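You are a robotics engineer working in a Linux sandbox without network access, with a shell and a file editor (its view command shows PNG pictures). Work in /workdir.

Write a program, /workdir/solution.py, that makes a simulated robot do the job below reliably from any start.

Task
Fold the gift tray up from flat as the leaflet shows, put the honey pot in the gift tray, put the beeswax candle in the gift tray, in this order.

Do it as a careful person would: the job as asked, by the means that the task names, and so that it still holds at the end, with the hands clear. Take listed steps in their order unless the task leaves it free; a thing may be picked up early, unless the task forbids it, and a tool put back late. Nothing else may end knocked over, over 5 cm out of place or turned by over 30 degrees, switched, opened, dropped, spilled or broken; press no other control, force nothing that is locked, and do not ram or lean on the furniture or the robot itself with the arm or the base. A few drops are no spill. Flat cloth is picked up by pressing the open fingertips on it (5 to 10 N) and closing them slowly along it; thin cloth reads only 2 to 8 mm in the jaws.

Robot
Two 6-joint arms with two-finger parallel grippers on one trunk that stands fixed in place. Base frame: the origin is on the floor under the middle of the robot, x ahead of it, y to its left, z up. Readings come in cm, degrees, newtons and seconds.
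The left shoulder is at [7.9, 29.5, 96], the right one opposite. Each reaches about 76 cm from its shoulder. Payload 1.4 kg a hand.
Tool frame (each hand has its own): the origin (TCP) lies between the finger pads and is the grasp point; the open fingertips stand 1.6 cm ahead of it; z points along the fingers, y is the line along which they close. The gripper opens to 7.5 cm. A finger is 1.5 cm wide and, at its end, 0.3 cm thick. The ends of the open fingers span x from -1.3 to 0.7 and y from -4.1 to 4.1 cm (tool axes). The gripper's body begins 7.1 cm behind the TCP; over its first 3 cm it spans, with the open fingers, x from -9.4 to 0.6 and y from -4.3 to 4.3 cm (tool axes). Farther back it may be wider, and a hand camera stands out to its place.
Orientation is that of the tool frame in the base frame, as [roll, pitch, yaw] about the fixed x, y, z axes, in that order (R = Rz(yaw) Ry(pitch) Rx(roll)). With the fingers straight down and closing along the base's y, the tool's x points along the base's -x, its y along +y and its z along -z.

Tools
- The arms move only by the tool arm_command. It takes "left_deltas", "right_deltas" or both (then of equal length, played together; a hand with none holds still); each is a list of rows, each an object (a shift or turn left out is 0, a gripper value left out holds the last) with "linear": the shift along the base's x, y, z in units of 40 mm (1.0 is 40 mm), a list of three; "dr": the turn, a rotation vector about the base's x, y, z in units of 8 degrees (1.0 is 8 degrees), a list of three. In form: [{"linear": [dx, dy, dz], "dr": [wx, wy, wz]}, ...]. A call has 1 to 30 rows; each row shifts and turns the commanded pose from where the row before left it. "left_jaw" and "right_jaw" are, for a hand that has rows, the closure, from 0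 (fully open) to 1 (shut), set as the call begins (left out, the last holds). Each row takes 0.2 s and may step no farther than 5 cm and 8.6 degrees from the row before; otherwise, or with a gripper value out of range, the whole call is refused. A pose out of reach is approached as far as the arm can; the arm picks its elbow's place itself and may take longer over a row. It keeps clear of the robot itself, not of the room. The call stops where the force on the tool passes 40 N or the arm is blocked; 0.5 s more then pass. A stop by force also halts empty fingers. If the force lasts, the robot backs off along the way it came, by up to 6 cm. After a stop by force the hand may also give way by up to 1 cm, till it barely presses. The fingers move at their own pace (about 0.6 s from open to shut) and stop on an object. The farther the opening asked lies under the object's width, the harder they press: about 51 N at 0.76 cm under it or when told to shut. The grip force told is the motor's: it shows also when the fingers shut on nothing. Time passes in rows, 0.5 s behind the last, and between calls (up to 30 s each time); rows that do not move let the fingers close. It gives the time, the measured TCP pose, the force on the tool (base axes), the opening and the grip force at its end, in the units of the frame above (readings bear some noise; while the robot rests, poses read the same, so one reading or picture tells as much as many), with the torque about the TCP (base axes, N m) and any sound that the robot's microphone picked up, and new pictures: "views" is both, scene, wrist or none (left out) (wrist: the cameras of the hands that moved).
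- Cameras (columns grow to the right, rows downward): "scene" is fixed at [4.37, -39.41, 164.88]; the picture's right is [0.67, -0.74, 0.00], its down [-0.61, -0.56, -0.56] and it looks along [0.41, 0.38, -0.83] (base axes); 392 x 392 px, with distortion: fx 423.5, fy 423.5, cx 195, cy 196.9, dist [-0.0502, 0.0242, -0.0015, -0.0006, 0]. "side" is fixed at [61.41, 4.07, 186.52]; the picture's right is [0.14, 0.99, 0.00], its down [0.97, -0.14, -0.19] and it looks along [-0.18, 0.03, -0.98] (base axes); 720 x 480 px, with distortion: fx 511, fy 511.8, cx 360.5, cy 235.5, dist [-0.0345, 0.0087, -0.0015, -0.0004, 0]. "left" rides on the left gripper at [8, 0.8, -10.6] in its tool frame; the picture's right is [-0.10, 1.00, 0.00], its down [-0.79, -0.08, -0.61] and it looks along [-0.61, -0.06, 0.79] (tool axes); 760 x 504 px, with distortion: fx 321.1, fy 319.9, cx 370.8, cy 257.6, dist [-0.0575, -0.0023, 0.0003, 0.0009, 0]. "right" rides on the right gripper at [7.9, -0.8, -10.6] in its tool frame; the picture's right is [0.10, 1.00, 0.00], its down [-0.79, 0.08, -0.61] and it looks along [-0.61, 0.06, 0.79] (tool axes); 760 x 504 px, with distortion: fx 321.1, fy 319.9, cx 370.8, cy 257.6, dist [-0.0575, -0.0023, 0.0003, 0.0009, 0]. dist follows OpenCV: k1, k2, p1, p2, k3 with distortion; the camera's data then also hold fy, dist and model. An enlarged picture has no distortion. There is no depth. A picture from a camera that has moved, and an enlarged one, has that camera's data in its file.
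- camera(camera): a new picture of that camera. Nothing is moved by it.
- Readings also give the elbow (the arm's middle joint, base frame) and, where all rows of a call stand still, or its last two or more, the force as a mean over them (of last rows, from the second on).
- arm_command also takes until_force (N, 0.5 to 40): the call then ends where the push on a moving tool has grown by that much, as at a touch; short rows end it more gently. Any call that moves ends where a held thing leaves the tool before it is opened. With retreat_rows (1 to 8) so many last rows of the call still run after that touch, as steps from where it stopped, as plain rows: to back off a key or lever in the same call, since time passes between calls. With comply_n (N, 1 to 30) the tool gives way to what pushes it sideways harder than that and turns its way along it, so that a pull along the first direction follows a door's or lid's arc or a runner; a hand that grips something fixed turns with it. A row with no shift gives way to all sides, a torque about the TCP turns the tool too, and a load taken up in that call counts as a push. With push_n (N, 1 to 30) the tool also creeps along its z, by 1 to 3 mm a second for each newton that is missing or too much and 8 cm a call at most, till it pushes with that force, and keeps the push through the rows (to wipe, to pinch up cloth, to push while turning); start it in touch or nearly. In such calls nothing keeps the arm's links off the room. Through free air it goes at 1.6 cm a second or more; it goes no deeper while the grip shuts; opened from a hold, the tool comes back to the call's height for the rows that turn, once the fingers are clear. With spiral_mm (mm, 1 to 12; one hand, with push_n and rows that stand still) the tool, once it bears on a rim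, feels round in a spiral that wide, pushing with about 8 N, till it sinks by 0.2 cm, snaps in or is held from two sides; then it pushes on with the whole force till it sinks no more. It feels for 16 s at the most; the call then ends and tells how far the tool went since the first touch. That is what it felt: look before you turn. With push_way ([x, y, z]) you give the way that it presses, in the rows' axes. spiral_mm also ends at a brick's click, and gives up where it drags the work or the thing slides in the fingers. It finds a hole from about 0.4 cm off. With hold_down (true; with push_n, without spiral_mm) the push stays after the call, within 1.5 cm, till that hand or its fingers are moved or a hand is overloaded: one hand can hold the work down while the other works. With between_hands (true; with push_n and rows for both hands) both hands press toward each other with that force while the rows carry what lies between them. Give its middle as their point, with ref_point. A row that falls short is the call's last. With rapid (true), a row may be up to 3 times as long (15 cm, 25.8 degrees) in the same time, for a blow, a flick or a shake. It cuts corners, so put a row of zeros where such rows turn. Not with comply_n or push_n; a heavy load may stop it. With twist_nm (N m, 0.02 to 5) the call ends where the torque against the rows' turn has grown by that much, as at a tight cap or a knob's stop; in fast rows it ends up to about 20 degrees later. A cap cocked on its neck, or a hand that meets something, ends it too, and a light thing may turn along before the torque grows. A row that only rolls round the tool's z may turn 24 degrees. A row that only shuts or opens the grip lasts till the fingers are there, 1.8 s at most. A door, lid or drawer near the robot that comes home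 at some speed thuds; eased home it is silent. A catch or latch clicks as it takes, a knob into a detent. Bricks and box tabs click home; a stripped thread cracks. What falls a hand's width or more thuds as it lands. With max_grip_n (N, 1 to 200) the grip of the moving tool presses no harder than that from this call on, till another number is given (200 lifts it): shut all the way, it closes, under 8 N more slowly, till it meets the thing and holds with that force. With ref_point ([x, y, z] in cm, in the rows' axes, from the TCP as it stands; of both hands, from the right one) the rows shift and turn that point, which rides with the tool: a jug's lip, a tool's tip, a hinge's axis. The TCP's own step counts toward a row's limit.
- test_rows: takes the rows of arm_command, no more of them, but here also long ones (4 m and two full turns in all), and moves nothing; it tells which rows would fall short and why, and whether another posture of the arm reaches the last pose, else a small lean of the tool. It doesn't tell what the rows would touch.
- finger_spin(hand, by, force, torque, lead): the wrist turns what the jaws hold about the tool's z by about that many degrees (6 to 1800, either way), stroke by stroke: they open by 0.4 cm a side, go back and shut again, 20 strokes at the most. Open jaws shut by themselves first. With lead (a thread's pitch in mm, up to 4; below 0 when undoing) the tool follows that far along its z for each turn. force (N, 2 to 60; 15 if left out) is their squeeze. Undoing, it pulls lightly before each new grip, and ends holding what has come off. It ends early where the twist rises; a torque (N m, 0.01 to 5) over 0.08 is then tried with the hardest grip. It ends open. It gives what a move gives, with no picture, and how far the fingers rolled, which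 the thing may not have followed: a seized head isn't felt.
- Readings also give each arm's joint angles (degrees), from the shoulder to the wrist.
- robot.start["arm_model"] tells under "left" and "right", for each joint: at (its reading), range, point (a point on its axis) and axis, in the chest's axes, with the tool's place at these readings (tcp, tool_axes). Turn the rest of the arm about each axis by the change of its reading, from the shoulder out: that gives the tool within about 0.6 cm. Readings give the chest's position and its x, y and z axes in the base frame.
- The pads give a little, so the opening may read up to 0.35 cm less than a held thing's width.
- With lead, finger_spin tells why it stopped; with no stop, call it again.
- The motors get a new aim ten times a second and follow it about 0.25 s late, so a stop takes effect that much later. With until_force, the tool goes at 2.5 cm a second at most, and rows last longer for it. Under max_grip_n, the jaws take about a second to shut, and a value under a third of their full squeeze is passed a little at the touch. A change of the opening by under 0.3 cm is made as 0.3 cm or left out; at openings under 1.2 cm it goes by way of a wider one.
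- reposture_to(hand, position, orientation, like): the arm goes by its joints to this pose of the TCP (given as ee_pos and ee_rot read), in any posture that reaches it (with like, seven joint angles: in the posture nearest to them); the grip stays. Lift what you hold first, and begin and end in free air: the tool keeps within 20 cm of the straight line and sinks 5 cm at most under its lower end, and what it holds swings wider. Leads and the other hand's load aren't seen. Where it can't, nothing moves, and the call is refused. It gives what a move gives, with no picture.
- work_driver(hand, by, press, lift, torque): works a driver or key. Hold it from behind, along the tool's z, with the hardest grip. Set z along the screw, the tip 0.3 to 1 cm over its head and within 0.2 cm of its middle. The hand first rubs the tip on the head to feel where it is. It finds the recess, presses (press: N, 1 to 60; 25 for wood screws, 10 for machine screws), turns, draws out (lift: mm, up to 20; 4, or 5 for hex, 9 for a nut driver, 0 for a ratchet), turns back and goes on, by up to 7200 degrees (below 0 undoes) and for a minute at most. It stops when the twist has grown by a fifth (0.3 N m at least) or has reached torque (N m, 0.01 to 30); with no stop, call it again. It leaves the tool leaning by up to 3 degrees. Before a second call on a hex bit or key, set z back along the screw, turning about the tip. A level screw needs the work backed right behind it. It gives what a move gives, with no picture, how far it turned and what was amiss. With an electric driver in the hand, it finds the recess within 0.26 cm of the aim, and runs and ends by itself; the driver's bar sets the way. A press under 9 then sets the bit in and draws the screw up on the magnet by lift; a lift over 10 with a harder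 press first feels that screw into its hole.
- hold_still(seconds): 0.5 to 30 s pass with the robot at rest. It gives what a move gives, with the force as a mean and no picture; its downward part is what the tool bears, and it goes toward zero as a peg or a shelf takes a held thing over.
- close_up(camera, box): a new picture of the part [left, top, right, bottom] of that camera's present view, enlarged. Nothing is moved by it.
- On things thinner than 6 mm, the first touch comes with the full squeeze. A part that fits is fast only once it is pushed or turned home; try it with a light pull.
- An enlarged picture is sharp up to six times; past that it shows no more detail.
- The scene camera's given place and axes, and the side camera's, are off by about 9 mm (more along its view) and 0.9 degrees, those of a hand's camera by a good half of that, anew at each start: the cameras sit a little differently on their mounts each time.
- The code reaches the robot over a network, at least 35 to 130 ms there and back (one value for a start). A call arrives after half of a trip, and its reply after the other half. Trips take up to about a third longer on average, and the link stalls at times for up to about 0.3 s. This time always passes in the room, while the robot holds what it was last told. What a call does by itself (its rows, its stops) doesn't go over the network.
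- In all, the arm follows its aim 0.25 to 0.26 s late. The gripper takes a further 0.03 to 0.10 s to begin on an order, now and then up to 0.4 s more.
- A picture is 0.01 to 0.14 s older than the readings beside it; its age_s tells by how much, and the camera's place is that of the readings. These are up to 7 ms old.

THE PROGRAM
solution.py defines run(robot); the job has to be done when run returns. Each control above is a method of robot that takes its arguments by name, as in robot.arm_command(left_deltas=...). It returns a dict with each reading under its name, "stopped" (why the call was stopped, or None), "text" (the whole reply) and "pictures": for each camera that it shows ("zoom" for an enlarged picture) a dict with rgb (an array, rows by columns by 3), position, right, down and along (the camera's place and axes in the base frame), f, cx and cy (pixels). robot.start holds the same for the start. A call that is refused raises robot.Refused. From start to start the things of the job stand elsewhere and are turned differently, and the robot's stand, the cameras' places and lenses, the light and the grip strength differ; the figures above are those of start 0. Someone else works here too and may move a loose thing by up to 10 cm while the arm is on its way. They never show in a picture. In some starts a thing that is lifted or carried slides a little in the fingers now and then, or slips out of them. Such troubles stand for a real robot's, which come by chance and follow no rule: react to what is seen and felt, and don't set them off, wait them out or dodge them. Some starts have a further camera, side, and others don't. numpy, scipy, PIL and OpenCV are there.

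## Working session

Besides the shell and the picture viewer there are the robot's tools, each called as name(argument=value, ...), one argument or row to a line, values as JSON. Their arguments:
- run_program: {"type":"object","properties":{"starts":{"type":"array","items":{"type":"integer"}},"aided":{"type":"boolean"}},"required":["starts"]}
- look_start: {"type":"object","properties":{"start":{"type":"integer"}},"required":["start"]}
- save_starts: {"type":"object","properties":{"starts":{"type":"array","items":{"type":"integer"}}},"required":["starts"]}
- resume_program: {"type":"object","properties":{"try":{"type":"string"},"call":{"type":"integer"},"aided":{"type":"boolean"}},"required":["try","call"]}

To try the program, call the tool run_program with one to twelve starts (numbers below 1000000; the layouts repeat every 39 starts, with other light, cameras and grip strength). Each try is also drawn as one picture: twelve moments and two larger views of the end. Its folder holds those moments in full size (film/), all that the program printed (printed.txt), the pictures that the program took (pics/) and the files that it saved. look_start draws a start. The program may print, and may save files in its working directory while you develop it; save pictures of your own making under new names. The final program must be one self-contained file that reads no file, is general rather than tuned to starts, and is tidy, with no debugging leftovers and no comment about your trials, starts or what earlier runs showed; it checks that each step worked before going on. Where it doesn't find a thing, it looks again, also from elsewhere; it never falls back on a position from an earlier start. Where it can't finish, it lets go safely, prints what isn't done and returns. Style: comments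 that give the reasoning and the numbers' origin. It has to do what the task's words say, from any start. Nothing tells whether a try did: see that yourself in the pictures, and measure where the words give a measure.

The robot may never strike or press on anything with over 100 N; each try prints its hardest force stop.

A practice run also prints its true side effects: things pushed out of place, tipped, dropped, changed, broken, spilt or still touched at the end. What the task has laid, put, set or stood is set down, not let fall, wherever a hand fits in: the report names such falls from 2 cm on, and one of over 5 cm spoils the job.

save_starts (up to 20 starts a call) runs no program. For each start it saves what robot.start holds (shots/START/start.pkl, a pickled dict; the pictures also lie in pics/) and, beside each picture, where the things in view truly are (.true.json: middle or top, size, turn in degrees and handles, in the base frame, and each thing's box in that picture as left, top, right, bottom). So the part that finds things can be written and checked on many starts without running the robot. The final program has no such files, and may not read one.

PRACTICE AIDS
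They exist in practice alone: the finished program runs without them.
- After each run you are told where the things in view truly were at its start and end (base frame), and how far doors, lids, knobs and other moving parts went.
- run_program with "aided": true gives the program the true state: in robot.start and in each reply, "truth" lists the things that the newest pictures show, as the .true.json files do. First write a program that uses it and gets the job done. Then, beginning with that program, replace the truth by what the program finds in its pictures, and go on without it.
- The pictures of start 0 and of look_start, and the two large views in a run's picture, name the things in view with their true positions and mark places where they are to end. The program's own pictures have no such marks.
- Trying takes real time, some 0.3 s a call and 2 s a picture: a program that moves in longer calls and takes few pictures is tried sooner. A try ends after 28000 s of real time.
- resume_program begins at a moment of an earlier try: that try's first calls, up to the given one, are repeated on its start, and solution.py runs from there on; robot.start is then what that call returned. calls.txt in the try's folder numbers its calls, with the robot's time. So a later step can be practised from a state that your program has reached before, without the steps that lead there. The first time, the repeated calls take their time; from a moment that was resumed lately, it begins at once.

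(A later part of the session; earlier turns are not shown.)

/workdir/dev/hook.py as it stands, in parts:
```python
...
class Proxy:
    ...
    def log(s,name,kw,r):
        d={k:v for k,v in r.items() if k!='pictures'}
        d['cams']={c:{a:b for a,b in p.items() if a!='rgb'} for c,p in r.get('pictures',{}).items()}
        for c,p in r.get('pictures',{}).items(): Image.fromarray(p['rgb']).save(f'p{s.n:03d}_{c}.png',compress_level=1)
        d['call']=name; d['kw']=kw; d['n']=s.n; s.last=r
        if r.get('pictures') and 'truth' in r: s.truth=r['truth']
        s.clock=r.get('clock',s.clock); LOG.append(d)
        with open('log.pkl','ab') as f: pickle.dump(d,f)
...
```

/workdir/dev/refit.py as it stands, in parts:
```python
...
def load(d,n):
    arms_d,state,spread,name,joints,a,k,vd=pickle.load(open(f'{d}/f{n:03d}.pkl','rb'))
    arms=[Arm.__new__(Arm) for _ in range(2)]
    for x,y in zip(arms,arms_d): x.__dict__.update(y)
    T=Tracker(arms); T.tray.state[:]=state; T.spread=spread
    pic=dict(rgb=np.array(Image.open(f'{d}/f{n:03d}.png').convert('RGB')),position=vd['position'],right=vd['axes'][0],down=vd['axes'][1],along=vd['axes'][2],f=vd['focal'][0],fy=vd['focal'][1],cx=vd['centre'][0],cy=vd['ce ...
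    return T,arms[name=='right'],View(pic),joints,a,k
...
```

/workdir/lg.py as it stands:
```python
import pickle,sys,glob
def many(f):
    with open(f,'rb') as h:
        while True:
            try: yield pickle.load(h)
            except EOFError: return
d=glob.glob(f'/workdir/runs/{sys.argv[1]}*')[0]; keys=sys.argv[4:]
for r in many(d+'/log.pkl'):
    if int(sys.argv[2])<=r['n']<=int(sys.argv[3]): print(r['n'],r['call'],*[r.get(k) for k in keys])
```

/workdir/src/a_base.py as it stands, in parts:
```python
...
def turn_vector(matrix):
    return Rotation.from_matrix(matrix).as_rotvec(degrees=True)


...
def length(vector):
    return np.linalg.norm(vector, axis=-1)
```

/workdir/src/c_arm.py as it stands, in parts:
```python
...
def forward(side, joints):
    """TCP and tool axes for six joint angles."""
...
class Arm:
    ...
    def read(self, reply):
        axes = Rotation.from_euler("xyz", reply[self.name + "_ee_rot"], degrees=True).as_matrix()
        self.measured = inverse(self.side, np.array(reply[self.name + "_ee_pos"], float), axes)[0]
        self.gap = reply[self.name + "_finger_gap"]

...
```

run_program(
  starts=[2,24,5,13,16,0],
  aided=true,
)

```text
start 2: the program ran to its end; ended at 200 s after 348 calls; force stops 0; side effects: none; picture: runs/049_start2/film.png
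truly, at the start (base frame, cm): gift tray middle [33.9, 6.9, 74.1], turned -105.0 degrees; honey pot middle [45.4, 44.2, 77.2], turned -106.0 degrees; gift tray inside top [34.3, 6.8, 74.3], turned -105.0 degrees; beeswax candle middle [41.1, -25.5, 76.7], turned -105.0 degrees; gift tray right wall top middle [30.2, -7.1, 74.1], turned to -0.0 degrees (shut 90.0, open 0.0); gift tray right inner wall middle [29.5, -9.9, 74.1], turned to -0.0 degrees (shut 90.0, open 0.0); gift tray left wall top middle [37.7, 20.9, 74.1], turned to -0.0 degrees (shut 90.0, open 0.0); gift tray right outer wall middle [31.0, -4.2, 74.1], turned to 0.0 degrees (shut 90.0, open 0.0); gift tray left outer wall middle [36.9, 18.1, 74.1], turned to 0.0 degrees (shut 90.0, open 0.0); gift tray left inner wall middle [38.4, 23.8, 74.1], turned to -0.0 degrees (shut 90.0, open 0.0); gift tray left front ear middle [28.9, 19.6, 74.1], turned to -0.0 degrees (shut 90.0, open 0.0); gift tray right back ear middle [39.0, -5.8, 74.1], turned to -0.0 degrees (shut 90.0, open 0.0); gift tray right front ear middle [23.2, -1.6, 74.1], turned to -0.0 degrees (shut 90.0, open 0.0); gift tray left back ear middle [44.7, 15.4, 74.1], turned to 0.0 degrees (shut 90.0, open 0.0); gift tray front wall middle [25.9, 9.1, 74.1], turned to -0.0 degrees (shut 90.0, open 0.0); gift tray back wall middle [42.0, 4.8, 74.1], turned to -0.0 degrees (shut 90.0, open 0.0)
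truly, at the end (base frame, cm): gift tray middle [28.5, -0.4, 74.2], turned 179.0 degrees; honey pot middle [45.4, 44.2, 77.2], turned -106.0 degrees; gift tray inside top [28.4, -0.8, 74.3], turned 179.0 degrees; beeswax candle middle [41.1, -25.5, 76.7], turned -105.0 degrees; gift tray front wall middle [28.6, 7.9, 74.2], turned to -0.0 degrees (shut 90.0, open 0.0); gift tray back wall middle [28.3, -8.7, 74.2], turned to -0.0 degrees (shut 90.0, open 0.0); gift tray left front ear middle [39.5, 7.6, 74.2], turned to 0.7 degrees (shut 90.0, open 0.0); gift tray left back ear middle [39.3, -8.7, 74.2], turned to -0.0 degrees (shut 90.0, open 0.0); gift tray right front ear middle [17.6, 7.9, 74.2], turned to 0.4 degrees (shut 90.0, open 0.0); gift tray right back ear middle [17.4, -8.4, 74.2], turned to 0.7 degrees (shut 90.0, open 0.0); gift tray left outer wall middle [40.0, -0.6, 74.2], turned to 0.0 degrees (shut 90.0, open 0.0); gift tray left wall top middle [42.9, -0.6, 74.2], turned to -0.0 degrees (shut 90.0, open 0.0); gift tray right outer wall middle [17.0, -0.2, 74.1], turned to -0.0 degrees (shut 90.0, open 0.0); gift tray left inner wall middle [45.9, -0.6, 74.2], turned to -0.0 degrees (shut 90.0, open 0.0); gift tray right wall top middle [14.0, -0.2, 74.1], turned to -0.0 degrees (shut 90.0, open 0.0); gift tray right inner wall middle [11.0, -0.1, 74.1], turned to 0.0 degrees (shut 90.0, open 0.0)
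truly, parts that move: gift tray right wall top turns from 90 (shut) to 0 (open) degrees: -0 at the start, -0 to 0.1 on the way, -0 at the end; gift tray right inner wall turns from 90 (shut) to 0 (open) degrees: -0 at the start, -0.1 to -0 on the way, 0 at the end; gift tray left wall top turns from 90 (shut) to 0 (open) degrees: -0 at the start, -0 to -0 on the way, -0 at the end; gift tray right outer wall turns from 90 (shut) to 0 (open) degrees: 0 at the start, -0.1 to 0.2 on the way, -0 at the end; gift tray left outer wall turns from 90 (shut) to 0 (open) degrees: 0 at the start, 0 to 0.1 on the way, 0 at the end; gift tray left inner wall turns from 90 (shut) to 0 (open) degrees: -0 at the start, -0 to -0 on the way, -0 at the end; gift tray left front ear turns from 90 (shut) to 0 (open) degrees: -0 at the start, -0.1 to 0.8 on the way, 0.7 at the end; gift tray right back ear turns from 90 (shut) to 0 (open) degrees: -0 at the start, -0 to 0.7 on the way, 0.7 at the end
first_wall: no posture was found to seesaw the blank
first_wall: no posture was found to seesaw the blank
first_wall: no posture was found to seesaw the blank
first_wall: no posture was found to seesaw the blank
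first_wall: no posture was found to seesaw the blank
first_wall: no posture was found to seesaw the blank
GAVE UP in step 13 first_wall did not succeed

start 24: the program ran to its end; ended at 710 s after 418 calls; force stops 0; side effects: none; picture: runs/049_start24/film.png
truly, at the start (base frame, cm): gift tray middle [51.2, 7.3, 74.1], turned -63.0 degrees; honey pot middle [59.0, 31.5, 77.2], turned -112.0 degrees; gift tray inside top [51.6, 7.5, 74.3], turned -63.0 degrees; beeswax candle middle [55.6, -30.4, 76.7], turned -127.0 degrees; gift tray left inner wall middle [43.3, 22.9, 74.1], turned to -0.0 degrees (shut 90.0, open 0.0); gift tray left wall top middle [44.7, 20.2, 74.1], turned to -0.0 degrees (shut 90.0, open 0.0)
truly, at the end (base frame, cm): gift tray middle [39.7, 1.2, 74.1], turned 89.0 degrees; honey pot middle [39.9, 5.4, 77.5], turned 149.0 degrees; gift tray inside top [39.3, 1.2, 74.3], turned 89.0 degrees; beeswax candle middle [39.7, -2.3, 77.0], turned -127.0 degrees; gift tray left wall top middle [39.6, -7.3, 79.5], turned to 87.0 degrees (shut 90.0, open 0.0); gift tray right wall top middle [39.8, 9.7, 79.4], turned to 90.2 degrees (shut 90.0, open 0.0); gift tray left outer wall middle [39.6, -7.7, 76.8], turned to 89.5 degrees (shut 90.0, open 0.0); gift tray left inner wall middle [39.6, -7.0, 76.9], turned to 92.2 degrees (shut 90.0, open 0.0); gift tray left back ear middle [36.4, -7.3, 76.7], turned to 89.5 degrees (shut 90.0, open 0.0); gift tray right outer wall middle [39.8, 10.0, 76.8], turned to 89.4 degrees (shut 90.0, open 0.0); gift tray left front ear middle [42.8, -7.4, 76.7], turned to 89.5 degrees (shut 90.0, open 0.0); gift tray right back ear middle [36.6, 9.7, 76.7], turned to 89.5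 degrees (shut 90.0, open 0.0); gift tray right inner wall middle [39.8, 9.3, 76.8], turned to 89.1 degrees (shut 90.0, open 0.0); gift tray right front ear middle [43.0, 9.7, 76.7], turned to 89.5 degrees (shut 90.0, open 0.0); gift tray back wall middle [34.0, 1.2, 76.8], turned to 89.4 degrees (shut 90.0, open 0.0); gift tray front wall middle [45.4, 1.1, 76.8], turned to 89.3 degrees (shut 90.0, open 0.0)
truly, parts that move: gift tray left inner wall turns from 90 (shut) to 0 (open) degrees: -0 at the start, -0 to 108.5 on the way, 92.2 at the end; gift tray left wall top turns from 90 (shut) to 0 (open) degrees: -0 at the start, -0 to 99.8 on the way, 87 at the end; gift tray left outer wall turns from 90 (shut) to 0 (open) degrees: 0 at the start, -3.8 to 90.5 on the way, 89.5 at the end; gift tray left front ear turns from 90 (shut) to 0 (open) degrees: -0 at the start, -28.8 to 147.6 on the way, 89.5 at the end; gift tray left back ear turns from 90 (shut) to 0 (open) degrees: 0 at the start, -26 to 148.1 on the way, 89.5 at the end; gift tray right front ear turns from 90 (shut) to 0 (open) degrees: -0 at the start, -28.8 to 146.9 on the way, 89.5 at the end; gift tray front wall turns from 90 (shut) to 0 (open) degrees: -0 at the start, -0 to 147.2 on the way, 89.3 at the end; gift tray back wall turns from 90 (shut) to 0 (open) degrees: -0 at the start, -0 to 145.7 on the way, 89.4 at the end
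fold_ear: a move ended early (left hand out of reach, approached as far as the arm can)
fold_ear: the fingers missed the card
finished after 20 steps

start 5: the program ran to its end; ended at 192 s after 132 calls; force stops 0; side effects: none; picture: runs/049_start5/film.png
truly, at the start (base frame, cm): gift tray middle [32.2, 11.4, 74.1], turned -67.0 degrees; honey pot middle [39.8, 35.5, 77.2], turned -59.0 degrees; gift tray inside top [32.6, 11.6, 74.3], turned -67.0 degrees; beeswax candle middle [39.9, -23.2, 76.7], turned -86.0 degrees; gift tray right front ear middle [29.0, -1.9, 74.1], turned to -0.0 degrees (shut 90.0, open 0.0); gift tray right wall top middle [37.9, -1.9, 74.1], turned to -0.0 degrees (shut 90.0, open 0.0); gift tray right outer wall middle [36.8, 0.9, 74.1], turned to 0.0 degrees (shut 90.0, open 0.0); gift tray right inner wall middle [39.1, -4.6, 74.1], turned to -0.0 degrees (shut 90.0, open 0.0); gift tray front wall middle [24.6, 8.1, 74.1], turned to -0.0 degrees (shut 90.0, open 0.0); gift tray right back ear middle [44.1, 4.6, 74.1], turned to -0.0 degrees (shut 90.0, open 0.0); gift tray back wall middle [39.8, 14.7, 74.1], turned to -0.0 degrees (shut 90.0, open 0.0); gift tray left front ear middle [20.4, 18.3, 74.1], turned to -0.0 degrees (shut 90.0, open 0.0); gift tray left inner wall middle [25.3, 27.4, 74.1], turned to -0.0 degrees (shut 90.0, open 0.0); gift tray left outer wall middle [27.7, 22.0, 74.1], turned to 0.0 degrees (shut 90.0, open 0.0); gift tray left wall top middle [26.5, 24.7, 74.1], turned to -0.0 degrees (shut 90.0, open 0.0); gift tray left back ear middle [35.4, 24.7, 74.1], turned to 0.0 degrees (shut 90.0, open 0.0)
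truly, at the end (base frame, cm): gift tray middle [32.2, 11.4, 74.1], turned -67.0 degrees; honey pot middle [39.8, 35.5, 77.2], turned -59.0 degrees; gift tray inside top [32.6, 11.6, 74.3], turned -67.0 degrees; beeswax candle middle [39.9, -23.2, 76.7], turned -86.0 degrees; gift tray right front ear middle [29.0, -1.9, 74.1], turned to -0.0 degrees (shut 90.0, open 0.0); gift tray left wall top middle [26.5, 24.7, 74.1], turned to -0.0 degrees (shut 90.0, open 0.0); gift tray left back ear middle [35.4, 24.7, 74.1], turned to 0.0 degrees (shut 90.0, open 0.0); gift tray left outer wall middle [27.7, 22.0, 74.1], turned to 0.0 degrees (shut 90.0, open 0.0); gift tray left inner wall middle [25.3, 27.4, 74.1], turned to -0.0 degrees (shut 90.0, open 0.0); gift tray right wall top middle [37.9, -1.9, 74.1], turned to -0.0 degrees (shut 90.0, open 0.0); gift tray right outer wall middle [36.8, 0.9, 74.1], turned to 0.0 degrees (shut 90.0, open 0.0); gift tray right inner wall middle [39.1, -4.6, 74.1], turned to -0.0 degrees (shut 90.0, open 0.0); gift tray left front ear middle [20.4, 18.3, 74.1], turned to -0.0 degrees (shut 90.0, open 0.0); gift tray front wall middle [24.6, 8.1, 74.1], turned to -0.0 degrees (shut 90.0, open 0.0); gift tray back wall middle [39.8, 14.7, 74.1], turned to -0.0 degrees (shut 90.0, open 0.0); gift tray right back ear middle [44.1, 4.6, 74.1], turned to -0.0 degrees (shut 90.0, open 0.0)
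truly, parts that move: gift tray right front ear turns from 90 (shut) to 0 (open) degrees: -0 at the start, -0 to -0 on the way, -0 at the end; gift tray right wall top turns from 90 (shut) to 0 (open) degrees: -0 at the start, -0 to -0 on the way, -0 at the end; gift tray right outer wall turns from 90 (shut) to 0 (open) degrees: 0 at the start, 0 to 0 on the way, 0 at the end; gift tray right inner wall turns from 90 (shut) to 0 (open) degrees: -0 at the start, -0 to -0 on the way, -0 at the end; gift tray front wall turns from 90 (shut) to 0 (open) degrees: -0 at the start, -0 to -0 on the way, -0 at the end; gift tray right back ear turns from 90 (shut) to 0 (open) degrees: -0 at the start, -0 to -0 on the way, -0 at the end; gift tray back wall turns from 90 (shut) to 0 (open) degrees: -0 at the start, -0 to -0 on the way, -0 at the end; gift tray left front ear turns from 90 (shut) to 0 (open) degrees: -0 at the start, -0 to -0 on the way, -0 at the end
survey: the blank, the table's edge, the pot or the candle was not found
survey: the blank, the table's edge, the pot or the candle was not found
survey: the blank, the table's edge, the pot or the candle was not found
survey: the blank, the table's edge, the pot or the candle was not found
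survey: the blank, the table's edge, the pot or the candle was not found
survey: the blank, the table's edge, the pot or the candle was not found
GAVE UP in step 5 survey did not succeed

start 13: the program ran to its end; ended at 758 s after 447 calls; force stops 0; side effects: none; picture: runs/049_start13/film.png
truly, at the start (base frame, cm): gift tray middle [43.5, 12.1, 74.1], turned 35.0 degrees; honey pot middle [54.7, 48.1, 77.2], turned -122.0 degrees; gift tray inside top [43.3, 12.4, 74.3], turned 35.0 degrees; beeswax candle middle [48.7, -15.1, 76.7], turned -82.0 degrees; gift tray back wall middle [38.8, 18.9, 74.1], turned to -0.0 degrees (shut 90.0, open 0.0); gift tray left back ear middle [29.9, 12.6, 74.1], turned to 0.0 degrees (shut 90.0, open 0.0); gift tray right back ear middle [47.8, 25.1, 74.1], turned to -0.0 degrees (shut 90.0, open 0.0); gift tray left outer wall middle [34.1, 5.5, 74.1], turned to 0.0 degrees (shut 90.0, open 0.0); gift tray left wall top middle [31.6, 3.8, 74.1], turned to -0.0 degrees (shut 90.0, open 0.0); gift tray right outer wall middle [53.0, 18.7, 74.1], turned to 0.0 degrees (shut 90.0, open 0.0); gift tray left inner wall middle [29.2, 2.2, 74.1], turned to -0.0 degrees (shut 90.0, open 0.0); gift tray right wall top middle [55.4, 20.4, 74.1], turned to -0.0 degrees (shut 90.0, open 0.0); gift tray front wall middle [48.3, 5.3, 74.1], turned to -0.0 degrees (shut 90.0, open 0.0); gift tray left front ear middle [39.2, -0.9, 74.1], turned to -0.0 degrees (shut 90.0, open 0.0); gift tray right inner wall middle [57.8, 22.1, 74.1], turned to -0.0 degrees (shut 90.0, open 0.0); gift tray right front ear middle [57.2, 11.7, 74.1], turned to -0.0 degrees (shut 90.0, open 0.0)
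truly, at the end (base frame, cm): gift tray middle [35.1, -0.3, 74.1], turned -99.0 degrees; honey pot middle [35.7, 3.5, 77.5], turned 139.0 degrees; gift tray inside top [35.5, -0.4, 74.3], turned -99.0 degrees; beeswax candle middle [34.6, -4.0, 77.0], turned -22.0 degrees; gift tray right wall top middle [33.9, -8.7, 79.5], turned to 88.4 degrees (shut 90.0, open 0.0); gift tray left wall top middle [36.4, 8.1, 79.5], turned to 88.0 degrees (shut 90.0, open 0.0); gift tray right outer wall middle [33.8, -9.1, 76.8], turned to 89.5 degrees (shut 90.0, open 0.0); gift tray left front ear middle [33.3, 8.6, 76.7], turned to 89.5 degrees (shut 90.0, open 0.0); gift tray left outer wall middle [36.5, 8.5, 76.8], turned to 89.5 degrees (shut 90.0, open 0.0); gift tray right inner wall middle [33.9, -8.3, 76.9], turned to 90.8 degrees (shut 90.0, open 0.0); gift tray right back ear middle [37.0, -9.2, 76.7], turned to 89.5 degrees (shut 90.0, open 0.0); gift tray left inner wall middle [36.4, 7.8, 76.9], turned to 91.2 degrees (shut 90.0, open 0.0); gift tray right front ear middle [30.7, -8.2, 76.7], turned to 89.5 degrees (shut 90.0, open 0.0); gift tray left back ear middle [39.6, 7.6, 76.7], turned to 89.5 degrees (shut 90.0, open 0.0); gift tray front wall middle [29.5, 0.6, 76.8], turned to 89.4 degrees (shut 90.0, open 0.0); gift tray back wall middle [40.7, -1.1, 76.8], turned to 90.1 degrees (shut 90.0, open 0.0)
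truly, parts that move: gift tray back wall turns from 90 (shut) to 0 (open) degrees: -0 at the start, -0 to 146.2 on the way, 90.1 at the end; gift tray left back ear turns from 90 (shut) to 0 (open) degrees: 0 at the start, -27.5 to 147.7 on the way, 89.5 at the end; gift tray right back ear turns from 90 (shut) to 0 (open) degrees: -0 at the start, -27.5 to 147.9 on the way, 89.5 at the end; gift tray left outer wall turns from 90 (shut) to 0 (open) degrees: 0 at the start, -4.1 to 90.5 on the way, 89.5 at the end; gift tray left wall top turns from 90 (shut) to 0 (open) degrees: -0 at the start, -0 to 99.9 on the way, 88 at the end; gift tray right outer wall turns from 90 (shut) to 0 (open) degrees: 0 at the start, -0.1 to 90.6 on the way, 89.5 at the end; gift tray left inner wall turns from 90 (shut) to 0 (open) degrees: -0 at the start, -0 to 112.7 on the way, 91.2 at the end; gift tray right wall top turns from 90 (shut) to 0 (open) degrees: -0 at the start, -0 to 98.4 on the way, 88.4 at the end
second_wall: a move ended early (right hand out of reach, approached as far as the arm can)
finished after 22 steps

start 16: the program ran to its end; ended at 238 s after 182 calls; force stops 0; side effects: none; picture: runs/049_start16/film.png
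truly, at the start (base frame, cm): gift tray middle [39.2, 3.5, 74.1], turned 82.0 degrees; honey pot middle [43.7, 39.5, 77.2], turned -59.0 degrees; gift tray inside top [38.8, 3.6, 74.3], turned 82.0 degrees; beeswax candle middle [41.6, -22.6, 76.7], turned -75.0 degrees; gift tray left back ear middle [29.5, -6.2, 74.1], turned to 0.0 degrees (shut 90.0, open 0.0); gift tray left outer wall middle [37.5, -7.9, 74.1], turned to 0.0 degrees (shut 90.0, open 0.0); gift tray left wall top middle [37.1, -10.8, 74.1], turned to -0.0 degrees (shut 90.0, open 0.0); gift tray back wall middle [30.9, 4.7, 74.1], turned to -0.0 degrees (shut 90.0, open 0.0); gift tray left inner wall middle [36.7, -13.7, 74.1], turned to -0.0 degrees (shut 90.0, open 0.0); gift tray right back ear middle [32.6, 15.5, 74.1], turned to -0.0 degrees (shut 90.0, open 0.0); gift tray right outer wall middle [40.8, 14.9, 74.1], turned to 0.0 degrees (shut 90.0, open 0.0); gift tray right wall top middle [41.2, 17.9, 74.1], turned to -0.0 degrees (shut 90.0, open 0.0); gift tray right inner wall middle [41.6, 20.8, 74.1], turned to -0.0 degrees (shut 90.0, open 0.0); gift tray left front ear middle [45.7, -8.5, 74.1], turned to -0.0 degrees (shut 90.0, open 0.0); gift tray front wall middle [47.4, 2.4, 74.1], turned to -0.0 degrees (shut 90.0, open 0.0); gift tray right front ear middle [48.8, 13.2, 74.1], turned to -0.0 degrees (shut 90.0, open 0.0)
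truly, at the end (base frame, cm): gift tray middle [28.8, -1.2, 74.2], turned 16.0 degrees; honey pot middle [43.7, 39.5, 77.2], turned -59.0 degrees; gift tray inside top [28.7, -0.9, 74.3], turned 16.0 degrees; beeswax candle middle [41.6, -22.6, 76.7], turned -75.0 degrees; gift tray back wall middle [26.6, 6.8, 74.2], turned to -0.0 degrees (shut 90.0, open 0.0); gift tray front wall middle [31.1, -9.2, 74.2], turned to 0.0 degrees (shut 90.0, open 0.0); gift tray right back ear middle [37.2, 9.6, 74.2], turned to 0.0 degrees (shut 90.0, open 0.0); gift tray left front ear middle [20.5, -12.1, 74.2], turned to 0.2 degrees (shut 90.0, open 0.0); gift tray right outer wall middle [39.9, 1.9, 74.2], turned to 0.0 degrees (shut 90.0, open 0.0); gift tray right front ear middle [41.6, -6.1, 74.2], turned to 0.3 degrees (shut 90.0, open 0.0); gift tray left back ear middle [16.1, 3.6, 74.2], turned to 0.6 degrees (shut 90.0, open 0.0); gift tray left outer wall middle [17.8, -4.4, 74.2], turned to 0.3 degrees (shut 90.0, open 0.0); gift tray right wall top middle [42.8, 2.7, 74.2], turned to -0.0 degrees (shut 90.0, open 0.0); gift tray left wall top middle [14.9, -5.2, 74.2], turned to 0.3 degrees (shut 90.0, open 0.0); gift tray right inner wall middle [45.6, 3.5, 74.2], turned to -0.0 degrees (shut 90.0, open 0.0); gift tray left inner wall middle [12.1, -6.0, 74.2], turned to 0.2 degrees (shut 90.0, open 0.0)
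truly, parts that move: gift tray left back ear turns from 90 (shut) to 0 (open) degrees: 0 at the start, 0 to 0.6 on the way, 0.6 at the end; gift tray left outer wall turns from 90 (shut) to 0 (open) degrees: 0 at the start, -0.1 to 0.4 on the way, 0.3 at the end; gift tray left wall top turns from 90 (shut) to 0 (open) degrees: -0 at the start, -0.1 to 0.6 on the way, 0.3 at the end; gift tray back wall turns from 90 (shut) to 0 (open) degrees: -0 at the start, -0.1 to -0 on the way, -0 at the end; gift tray left inner wall turns from 90 (shut) to 0 (open) degrees: -0 at the start, -0 to 0.2 on the way, 0.2 at the end; gift tray right back ear turns from 90 (shut) to 0 (open) degrees: -0 at the start, -0.2 to 0.4 on the way, 0 at the end; gift tray right outer wall turns from 90 (shut) to 0 (open) degrees: 0 at the start, 0 to 0.1 on the way, 0 at the end; gift tray right wall top turns from 90 (shut) to 0 (open) degrees: -0 at the start, -0 to -0 on the way, -0 at the end
GAVE UP in step 12 slide did not succeed

start 0: the program ran to its end; ended at 128 s after 89 calls; force stops 0; side effects: gift tray front is still touched; picture: runs/049_start0/film.png
truly, at the start (base frame, cm): gift tray middle [51.4, 8.2, 74.1], turned 42.0 degrees; honey pot middle [49.9, 48.1, 77.2], turned -69.0 degrees; gift tray inside top [51.1, 8.5, 74.3], turned 42.0 degrees; beeswax candle middle [48.4, -13.5, 76.7], turned -87.0 degrees; gift tray back wall middle [45.9, 14.4, 74.1], turned to -0.0 degrees (shut 90.0, open 0.0); gift tray left back ear middle [37.8, 7.0, 74.1], turned to 0.0 degrees (shut 90.0, open 0.0); gift tray right back ear middle [54.2, 21.6, 74.1], turned to -0.0 degrees (shut 90.0, open 0.0); gift tray left outer wall middle [42.8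, 0.6, 74.1], turned to 0.0 degrees (shut 90.0, open 0.0); gift tray left wall top middle [40.6, -1.4, 74.1], turned to -0.0 degrees (shut 90.0, open 0.0); gift tray left inner wall middle [38.4, -3.3, 74.1], turned to -0.0 degrees (shut 90.0, open 0.0); gift tray right outer wall middle [60.0, 15.9, 74.1], turned to 0.0 degrees (shut 90.0, open 0.0); gift tray right wall top middle [62.2, 17.8, 74.1], turned to -0.0 degrees (shut 90.0, open 0.0); gift tray front wall middle [56.9, 2.0, 74.1], turned to -0.0 degrees (shut 90.0, open 0.0); gift tray left front ear middle [48.6, -5.2, 74.1], turned to -0.0 degrees (shut 90.0, open 0.0); gift tray right inner wall middle [64.4, 19.8, 74.1], turned to -0.0 degrees (shut 90.0, open 0.0); gift tray right front ear middle [65.0, 9.4, 74.1], turned to -0.0 degrees (shut 90.0, open 0.0)
truly, at the end (base frame, cm): gift tray middle [36.8, 8.1, 74.2], turned 1.0 degrees; honey pot middle [49.9, 48.1, 77.2], turned -69.0 degrees; gift tray inside top [36.8, 8.5, 74.3], turned 1.0 degrees; beeswax candle middle [48.4, -13.5, 76.7], turned -87.0 degrees; gift tray front wall middle [36.9, 1.4, 76.6], turned to 66.8 degrees (shut 90.0, open 0.0); gift tray left front ear middle [25.9, 1.4, 76.5], turned to 0.0 degrees (shut 90.0, open 0.0); gift tray left outer wall middle [25.3, 8.0, 74.1], turned to -1.0 degrees (shut 90.0, open 0.0); gift tray right front ear middle [47.8, 1.7, 76.5], turned to 1.2 degrees (shut 90.0, open 0.0); gift tray left wall top middle [22.3, 7.9, 74.1], turned to 0.1 degrees (shut 90.0, open 0.0); gift tray back wall middle [36.7, 15.0, 76.5], turned to 62.6 degrees (shut 90.0, open 0.0); gift tray left back ear middle [25.7, 14.8, 76.4], turned to 0.4 degrees (shut 90.0, open 0.0); gift tray right outer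 wall middle [48.3, 8.3, 74.2], turned to 0.1 degrees (shut 90.0, open 0.0); gift tray left inner wall middle [19.4, 7.9, 74.0], turned to 0.0 degrees (shut 90.0, open 0.0); gift tray right wall top middle [51.3, 8.3, 74.2], turned to -0.0 degrees (shut 90.0, open 0.0); gift tray right back ear middle [47.7, 15.0, 76.4], turned to 0.5 degrees (shut 90.0, open 0.0); gift tray right inner wall middle [54.2, 8.3, 74.2], turned to -0.0 degrees (shut 90.0, open 0.0)
truly, parts that move: gift tray back wall turns from 90 (shut) to 0 (open) degrees: -0 at the start, -0 to 111.1 on the way, 62.6 at the end; gift tray left back ear turns from 90 (shut) to 0 (open) degrees: 0 at the start, 0 to 0.4 on the way, 0.4 at the end; gift tray right back ear turns from 90 (shut) to 0 (open) degrees: -0 at the start, -0 to 0.6 on the way, 0.5 at the end; gift tray left outer wall turns from 90 (shut) to 0 (open) degrees: 0 at the start, -3.8 to 0.1 on the way, -1 at the end; gift tray left wall top turns from 90 (shut) to 0 (open) degrees: -0 at the start, -0 to 0.1 on the way, 0.1 at the end; gift tray left inner wall turns from 90 (shut) to 0 (open) degrees: -0 at the start, -0 to -0 on the way, 0 at the end; gift tray right outer wall turns from 90 (shut) to 0 (open) degrees: 0 at the start, -0.1 to 1 on the way, 0.1 at the end; gift tray right wall top turns from 90 (shut) to 0 (open) degrees: -0 at the start, -0 to -0 on the way, -0 at the end
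second_wall: a move ended early (right hand out of reach, approached as far as the arm can)
GAVE UP in step 4 a move ended early (right hand out of reach, approached as far as the arm can)
```

```bash
cd /workdir; ./sum.sh 049
```

```text
## 049_start0
0@0 survey  (51.1,8.5) y42.1
1@14 slide  (45.3,4.3) y22.8
2@28 slide  (37.2,4.0) y2.2
3@46 first_wall   W62/1 | W63/1
4@68 second_wall -1 [right hand out of reach, approached as far as the arm can=r] **a move ended early (right hand out of reach, approached as far as the arm can) second_wall:1325 stand_up:1254 crease:1198 s** [right hand out of reach, approached as far as the arm can=r] <run_path>.Failed: a move ended early (right hand out of reach, approached as far as the arm can)
 <run_path>.Failed: a move ended early (right hand out of reach, approached as far as the arm can)
## 049_start13
0@0 survey  (42.6,12.2) y35.5
1@14 slide  (39.0,4.7) y19.1
2@28 slide  (36.8,2.1) y1.5
3@46 first_wall   W63/1 | W64/1
4@68 second_wall -1 [right hand out of reach, approached as far as the arm can=r] **a move ended early (right hand out of reach, approached as far as the arm can) second_wall:1325 stand_up:1254 crease:1198 s** [stopped=stopped (left hand): the arm was blocked (arm near ]  W61/56 | W64/56
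5@98 turn_across  (35.0,9.8) y-89.2 W59/55 | W61/56
6@111 turn_across  (35.5,-0.1) y-89.2 W58/54 | W60/56
7@124 set_wall -1  W57/86 E0/0/-10/-5 | W59/86 E1/0/-11/-11
8@147 set_wall 1  W84/86 E-13/-13/-9/-4 | W86/86 E-11/-11/-11/-11
9@170 fold_ear 1 1  E74/-12/-10/-7 | E74/-11/-11/-11
10@188 set_wall 1  W84/85 E72/-12/-9/-10 | W86/85 E74/-11/-11/-11
11@211 fold_ear 1 1  E84/-12/-8/-12 | E87/-11/-11/-11
12@229 fold_ear 1 -1  E84/-12/87/-12 | E87/-11/86/-11
13@247 fold_ear -1 1  E84/84/86/-12 | E87/86/86/-11
14@265 fold_ear -1 -1  E84/85/86/84 | E86/86/86/86
15@283 raise_end 1  E84/85/87/83 O32/1/0/-1/1/2 | E86/85/86/86 O32/1/1/0/1/0
16@297 raise_end -1  E84/85/86/84 O31/1/0/32/2/2 | E86/85/86/85 O31/1/1/33/1/1
17@311 roll_end 1 click (34.3,-0.3) y-97.2 W88/87 O88/90/90/23/0/1 | W91/86 O89/88/91/20/1/1
18@348 raise_end -1  E89/86/89/84 O89/90/90/34/1/2 | E90/85/90/85 O90/88/91/34/1/1
19@362 roll_end -1 click (34.4,-0.6) y-98.4 W89/89 O89/90/90/89/90/90 | W90/89 O90/88/91/90/88/91
20@405 put_in honey pot 
21@426 put_in beeswax candle 
FINISHED
## 049_start16
0@0 survey  (40.4,3.1) y81.4
1@14 slide  (36.5,1.0) y63.9
2@28 slide  (33.6,0.3) y46.8
3@42 slide  (33.2,-0.7) y37.8
4@56 slide  (29.7,-1.2) y16.8
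5@70 slide  (29.7,-1.1) y16.6
6@84 slide  (29.6,-1.2) y16.4
7@98 slide  (29.6,-1.1) y16.2
8@112 slide  (29.6,-1.1) y16.0
9@126 slide  (29.6,-1.1) y15.9
10@140 slide  (29.6,-1.1) y15.6
11@154 slide  (29.6,-1.1) y15.4
12@168 slide  (29.6,-1.4) y14.6
 <run_path>.Failed: slide did not succeed
## 049_start2
0@0 survey  (33.6,7.5) y75.9
1@14 slide  (32.9,3.3) y51.2
2@28 slide  (31.9,-0.6) y2.3
3@46 slide  (28.0,0.1) y0.0
4@72 slide  (27.9,0.0) y-0.1
5@99 slide  (27.8,0.0) y-0.2
6@122 slide  (27.7,0.0) y-0.2
7@145 slide  (27.6,0.0) y-0.2
8@168 first_wall  **no posture was found to seesaw the blank first_wall:1273 choose:1776 choose:956**  |
9@198 first_wall  **no posture was found to seesaw the blank first_wall:1273 choose:1776 choose:956**  |
10@228 first_wall  **no posture was found to seesaw the blank first_wall:1273 choose:1776 choose:956**  |
11@258 first_wall  **no posture was found to seesaw the blank first_wall:1273 choose:1776 choose:956**  |
12@288 first_wall  **no posture was found to seesaw the blank first_wall:1273 choose:1776 choose:956**  |
13@318 first_wall  **no posture was found to seesaw the blank first_wall:1273 choose:1776 choose:956**  W-1/0 |
 <run_path>.Failed: first_wall did not succeed
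## 049_start24
0@0 survey  (51.9,6.4) y-64.5
1@14 slide  (47.9,2.3) y-27.6
2@28 slide  (42.6,-0.3) y-0.4
3@46 first_wall   W63/1 | W64/1
4@71 second_wall -1  W62/63 | W63/63
5@97 turn_across  (41.0,0.0) y44.8 W62/61 | W62/63
6@110 turn_across  (40.8,0.1) y89.5 W60/61 | W62/62
7@123 set_wall 1  W84/56 E-8/-7/1/0 | W85/57 E-10/-10/0/0
8@147 set_wall -1  W85/84 E-8/-7/-13/-14 | W85/86 E-10/-10/-12/-12
9@170 fold_ear 1 1 [left hand out of reach, approached as far as the arm can=ro] **a move ended early (left hand out of reach, approached as far as the arm can) fold_ear:1445 crease:1201 let_go:1210**  E84/-7/-14/-14 | E86/-10/-12/-12
10@194 fold_ear 1 -1  E84/-8/85/-14 | E86/-10/85/-12
11@212 fold_ear -1 1  E84/-4/85/-14 | E86/86/85/-12
12@230 fold_ear -1 1 **the fingers missed the card fold_ear:1441 pinch:1207**  E84/86/85/-14 | E86/86/85/-12
13@248 fold_ear -1 -1  E84/85/85/82 | E86/86/85/86
14@266 raise_end 1  E84/86/85/82 O31/2/2/-1/0/2 | E85/86/84/85 O31/1/1/0/0/0
15@280 raise_end -1  E84/86/85/82 O30/2/2/31/1/3 | E85/85/84/85 O31/1/1/32/1/1
16@294 roll_end 1 (left) click (40.2,0.0) y88.6 W88/88 O89/90/90/30/2/3 | W88/88 O89/90/89/31/1/1
17@338 roll_end -1 (left) click (40.2,0.2) y88.2 W89/88 O89/90/90/89/90/90 | W89/89 O89/90/89/90/87/92
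18@376 put_in honey pot 
19@397 put_in beeswax candle 
FINISHED
## 049_start5
0@0 survey  **the blank, the table's edge, the pot or the candle was not found survey:1062** (31.3,11.5) y-66.5
1@22 survey  **the blank, the table's edge, the pot or the candle was not found survey:1062** (31.3,11.5) y-66.6
2@44 survey  **the blank, the table's edge, the pot or the candle was not found survey:1062** (31.3,11.5) y-66.6
3@66 survey  **the blank, the table's edge, the pot or the candle was not found survey:1062** (31.3,11.5) y-66.6
4@88 survey  **the blank, the table's edge, the pot or the candle was not found survey:1062** (31.3,11.4) y-66.6
5@110 survey  **the blank, the table's edge, the pot or the candle was not found survey:1062** (31.3,11.4) y-66.7
 <run_path>.Failed: survey did not succeed
```

```bash
cd /workdir && for s in 0 13; do sed -n '/=== step 4 /,/=== step 5 /p' runs/049_start$s/out.txt | grep -E "choose|!!|swing|back_off|test |pinch|review" | cut -c1-230; done; sed -n '/=== step 9 /,/=== step 10 /p' runs/049_start24/out.txt | grep -E "choose|!!|swing|back_off|test |let_go" | cut -c1-230; sed -n '/=== step 4 /,/=== step 5 /p' runs/049_start24/out.txt | grep -E "choose|swing" | cut -c1-230
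```

```text
   choose tip the blank up 120 best 3.4 took 3.4 [] r cam169 tilt56 way73 l cam169 tilt53 way-108
   !! 87 ['right hand out of reach, approached as far as the arm can=row 19 (row 19: the arm would meet the other arm; short by 0.3 cm and 4.0 degrees)']
87 t124 swing:1193 r 34.0,1.0,2.9 off 0.0,0.0,0.0 0° gap 0.21
FAILED a move ended early (right hand out of reach, approached as far as the arm can) second_wall:1325 stand_up:1254 crease:1198 swing:1193
88 t126 back_off:1654 l 35.6,17.6,20.6 off 0.1,0.1,0.1 1° gap 5.02
   !! 89 ["right hand out of reach, approached as far as the arm can=row 1 (row 1: the arm can't take that pose from this posture; short by 0.0 cm and 3.0 degrees)"]
89 t128 back_off:1654 r 34.0,1.0,2.9 off 0.0,-0.2,0.2 0° gap 2.24 1N
    self.swing(arm, hinge, hold, bend)
  File "solution.py", line 1193, in swing
    self.back_off()
  File "solution.py", line 1654, in back_off
   choose tip the blank up 120 best 3.4 took 3.4 [] r cam169 tilt56 way73 l cam170 tilt53 way-107
   !! 87 ['right hand out of reach, approached as far as the arm can=row 19 (row 19: the arm would meet the other arm; short by 0.3 cm and 4.0 degrees)']
87 t114 swing:1193 r 34.0,-1.3,2.8 off 0.0,0.0,0.0 0° gap 0.22
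FAILED a move ended early (right hand out of reach, approached as far as the arm can) second_wall:1325 stand_up:1254 crease:1198 swing:1193
88 t116 back_off:1654 l 35.5,15.4,20.6 off 0.0,0.2,-0.1 0° gap 5.0
89 t117 back_off:1654 r 34.0,-1.3,2.8 off -0.0,-0.6,0.0 2° gap 2.23 1N
   !! 90 ['stopped=stopped (left hand): the arm was blocked (arm near the other arm); the commanded pose is now the measured one']
   test right ha (row 1: the arm would meet the other arm; short by 4.0 cm and 2.0 degrees; another posture
   test right ha (row 1: the arm would meet the other arm; short by 4.1 cm and 2.0 degrees; another posture
94 t121 back_off:1661 r 36.1,-1.9,14.0 off 0.0,-0.7,-0.8 2° gap 2.21
96 t125 review:1112 l 35.6,16.5,20.6 off -0.1,0.0,-0.2 0° gap 5.0
96 t125 review:1112 r 35.6,-11.7,20.6 off -0.1,-0.2,-0.2 1° gap 2.21
   choose fold an ear 699 best 2.8 took 2.8 [] l cam122 tilt13 way101 r cam180 tilt28 way90
180 t276 swing:1193 l 37.1,5.1,2.7 off -0.6,0.2,0.3 2° gap 0.2
182 t284 swing:1193 l 39.0,8.5,2.8 off -0.5,0.2,0.1 2° gap 0.2
   !! 183 ["left hand out of reach, approached as far as the arm can=row 1 (row 1: the arm can't take that pose from this posture; short by 0.0 cm and 3.0 degrees)"]
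183 t285 let_go:1210 l 39.0,8.5,2.8 off -0.5,0.2,0.1 2° gap 3.01
FAILED a move ended early (left hand out of reach, approached as far as the arm can) fold_ear:1445 crease:1201 let_go:1210
184 t287 back_off:1654 l 39.0,8.5,2.8 off -0.5,0.2,0.1 2° gap 5.0
   test left han (row 3: joint 4 at its end (1 is at the shoulder); short by 2.3 cm and 1.0 degrees; no cle
187 t290 back_off:1661 l 38.4,8.8,14.0 off -0.2,0.1,-0.5 3° gap 5.0
190 t293 back_off:1661 r 42.0,-13.3,14.0 off -0.0,-0.1,-0.6 1° gap 0.0
   choose tip the blank up 120 best 3.4 took 3.4 [] r cam166 tilt56 way71 l cam167 tilt53 way-110
90 t125 swing:1193 r 42.6,-4.7,2.6 off 0.1,0.8,0.5 2° gap 0.22
92 t132 swing:1193 r 42.6,-6.9,2.7 off -0.1,-0.3,0.2 1° gap 0.2
```

```bash
cd /workdir && python3 - <<'E'
import pickle
s=pickle.load(open('shots/0/start.pkl','rb'))
m=s['arm_model']['left']; print([ (j['range']) for j in m['joints']] if 'joints' in m else m.keys())
E
python3 lg.py 049_start24 180 183 "left_joint angles" left_ee_pos left_ee_rot; python3 lg.py 049_start0 86 89 "right_joint angles" right_ee_pos right_ee_rot left_ee_pos; python3 - <<'E'
import pickle
def many(f):
    with open(f,'rb') as h:
        while True:
            try: yield pickle.load(h)
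            except EOFError: return
for r in many('/workdir/runs/049_start24/log.pkl'):
    if r['n'] in(185,186): print(r['text'][:500])
E
```

```text
dict_keys(['at', 'range', 'point', 'axis', 'slides', 'tcp', 'tool_axes'])
180 arm_command [41.8, 63.8, 0.0, 57.1, 76.2, 95.6, -14.3] [36.68, 6.22, 78.67] [178.9, -17.9, 123.2]
181 hold_still [41.8, 63.8, 0.0, 57.1, 76.2, 95.7, -14.5] [36.67, 6.22, 78.67] [178.9, -17.9, 123.0]
182 arm_command [26.4, 59.1, 0.0, 66.2, 70.0, 84.6, 27.5] [38.51, 9.87, 78.37] [177.5, -16.0, -177.8]
183 arm_command [26.5, 59.3, 0.0, 66.0, 70.3, 84.7, 27.4] [38.45, 9.87, 78.39] [177.4, -16.2, -177.9]
86 camera None None None None
87 arm_command [53.6, 53.0, 0.0, 73.5, 57.3, 111.9, 49.8] [33.37, 1.89, 78.29] [-162.5, 14.0, -173.3] [35.84, 18.46, 95.81]
88 arm_command [53.6, 53.1, 0.0, 73.3, 58.0, 112.3, 50.2] [33.32, 1.7, 78.39] [-161.9, 13.9, -173.5] [35.8, 18.41, 95.77]
89 arm_command [53.5, 52.9, 0.0, 73.3, 57.9, 112.2, 50.1] [33.39, 1.74, 78.46] [-162.2, 14.1, -173.6] [35.8, 18.41, 95.77]
left hand would fall short: row 3 (row 3: joint 4 at its end (1 is at the shoulder); short by 2.3 cm and 1.0 degrees; no clear posture reaches the last pose from here; it does with the tool turned by [-15.0, 0.0, 4.0] degrees about the base axes)
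every row is in reach
```

```bash
cd /workdir && cat dev/tfit.py | head -20; python3 - <<'E'
exec(open('/workdir/dev/tfit.py').read())
def many(f):
    with open(f,'rb') as h:
        while True:
            try: yield pickle.load(h)
            except EOFError: return
np.set_printoptions(precision=1,suppress=True,linewidth=200)
for d in ('049_start24','049_start13','049_start0'):
    for name,planned,way,e,force,pace,rest,who,line in many(f'/workdir/runs/{d}/lag.pkl'):
        if who in('let_go','back_off','pinch','seat_tabs','set_down') and rest>=3:
            side=1 if name=='left' else -1
            a,b=forward(side,planned),forward(side,planned+e)
            ang=length(turn_vector(a[1]@b[1].T))
            if ang>2.2: print(d,who,line,name,'%.1f° %.1fcm'%(ang,length(a[0]-b[0])),e)
for r in many('/workdir/runs/049_start24/log.pkl'):
    if r['n'] in(183,): print(r['kw']); print(r['text'][:1500])
E
grep -h "can't take that pose" runs/*/out.txt | cut -c1-200 | head -20
```

```text
import pickle,sys,glob,copy,time,json
from PIL import Image
for n in sorted(glob.glob('/workdir/src/*.py')): exec(compile(open(n).read(),n,'exec'))
exec(open('/workdir/dev/truth.py').read())
def loadpic(d,L,n,c):
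    pic=dict(L[n]['cams'][c]); pic['rgb']=np.array(Image.open(f'/workdir/runs/{d}/p{n:03d}_{c}.png').convert('RGB')); return pic
049_start24 let_go 1210 left 3.1° 0.9cm [-0.3 -1.6  1.3 -2.4 -0.4  1.5]
049_start24 back_off 1654 left 3.1° 0.8cm [-0.3 -1.6  1.4 -2.4 -0.4  1.5]
049_start13 let_go 1210 right 2.7° 1.5cm [ 0.8  2.  -0.8 -2.6  0.6 -1.5]
{'left_deltas': [{}, {}, {}, {}], 'left_jaw': 0.6, 'max_grip_n': 200}
clock: 285.3
left_ee_pos: [38.45, 9.87, 78.39]
left_ee_rot: [177.4, -16.2, -177.9]
left_force: [-1.7, 1.9, 1.0]
left_mean force: [-1.31, 0.72, -0.24]
left_wrist_torque: [-0.01, -0.02, 0.02]
left_finger_gap: 3.01
left_finger_force: 0.1
left_joint angles: [26.5, 59.3, 0.0, 66.0, 70.3, 84.7, 27.4]
left_elbow: [28.1, 18.99, 109.49]
left hand out of reach, approached as far as the arm can: row 1 (row 1: the arm can't take that pose from this posture; short by 0.0 cm and 3.0 degrees)
right_ee_pos: [41.6, -11.14, 76.03]
right_ee_rot: [151.1, -0.4, 176.8]
right_force: [0.8, -2.0, 13.8]
right_mean force: [0.51, -1.5, 14.59]
right_wrist_torque: [-0.1, 0.03, -0.01]
right_finger_gap: 0.0
right_finger_force: 44.4
right_joint angles: [14.9, 45.6, 0.0, 99.5, 25.5, 62.5, 20.5]
right_elbow: [26.1, -24.6, 114.53]
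left joints allow a turn about the tool's z of: [150.0, -90.0]
chest position: [-0.02, -0.01, 96.0]
chest axes: [[1.0, 0.0, 0.0002], [0.0, 1.0, 0.0], [-0.0002, 0.0, 1.0]]
   !! 89 ["right hand out of reach, approached as far as the arm can=row 1 (row 1: the arm can't take that pose from this posture; short by 0.0 cm and 3.0 degrees)"]
   !! 183 ["left hand out of reach, approached as far as the arm can=row 1 (row 1: the arm can't take that pose from this posture; short by 0.0 cm and 3.0 degrees)"]
```

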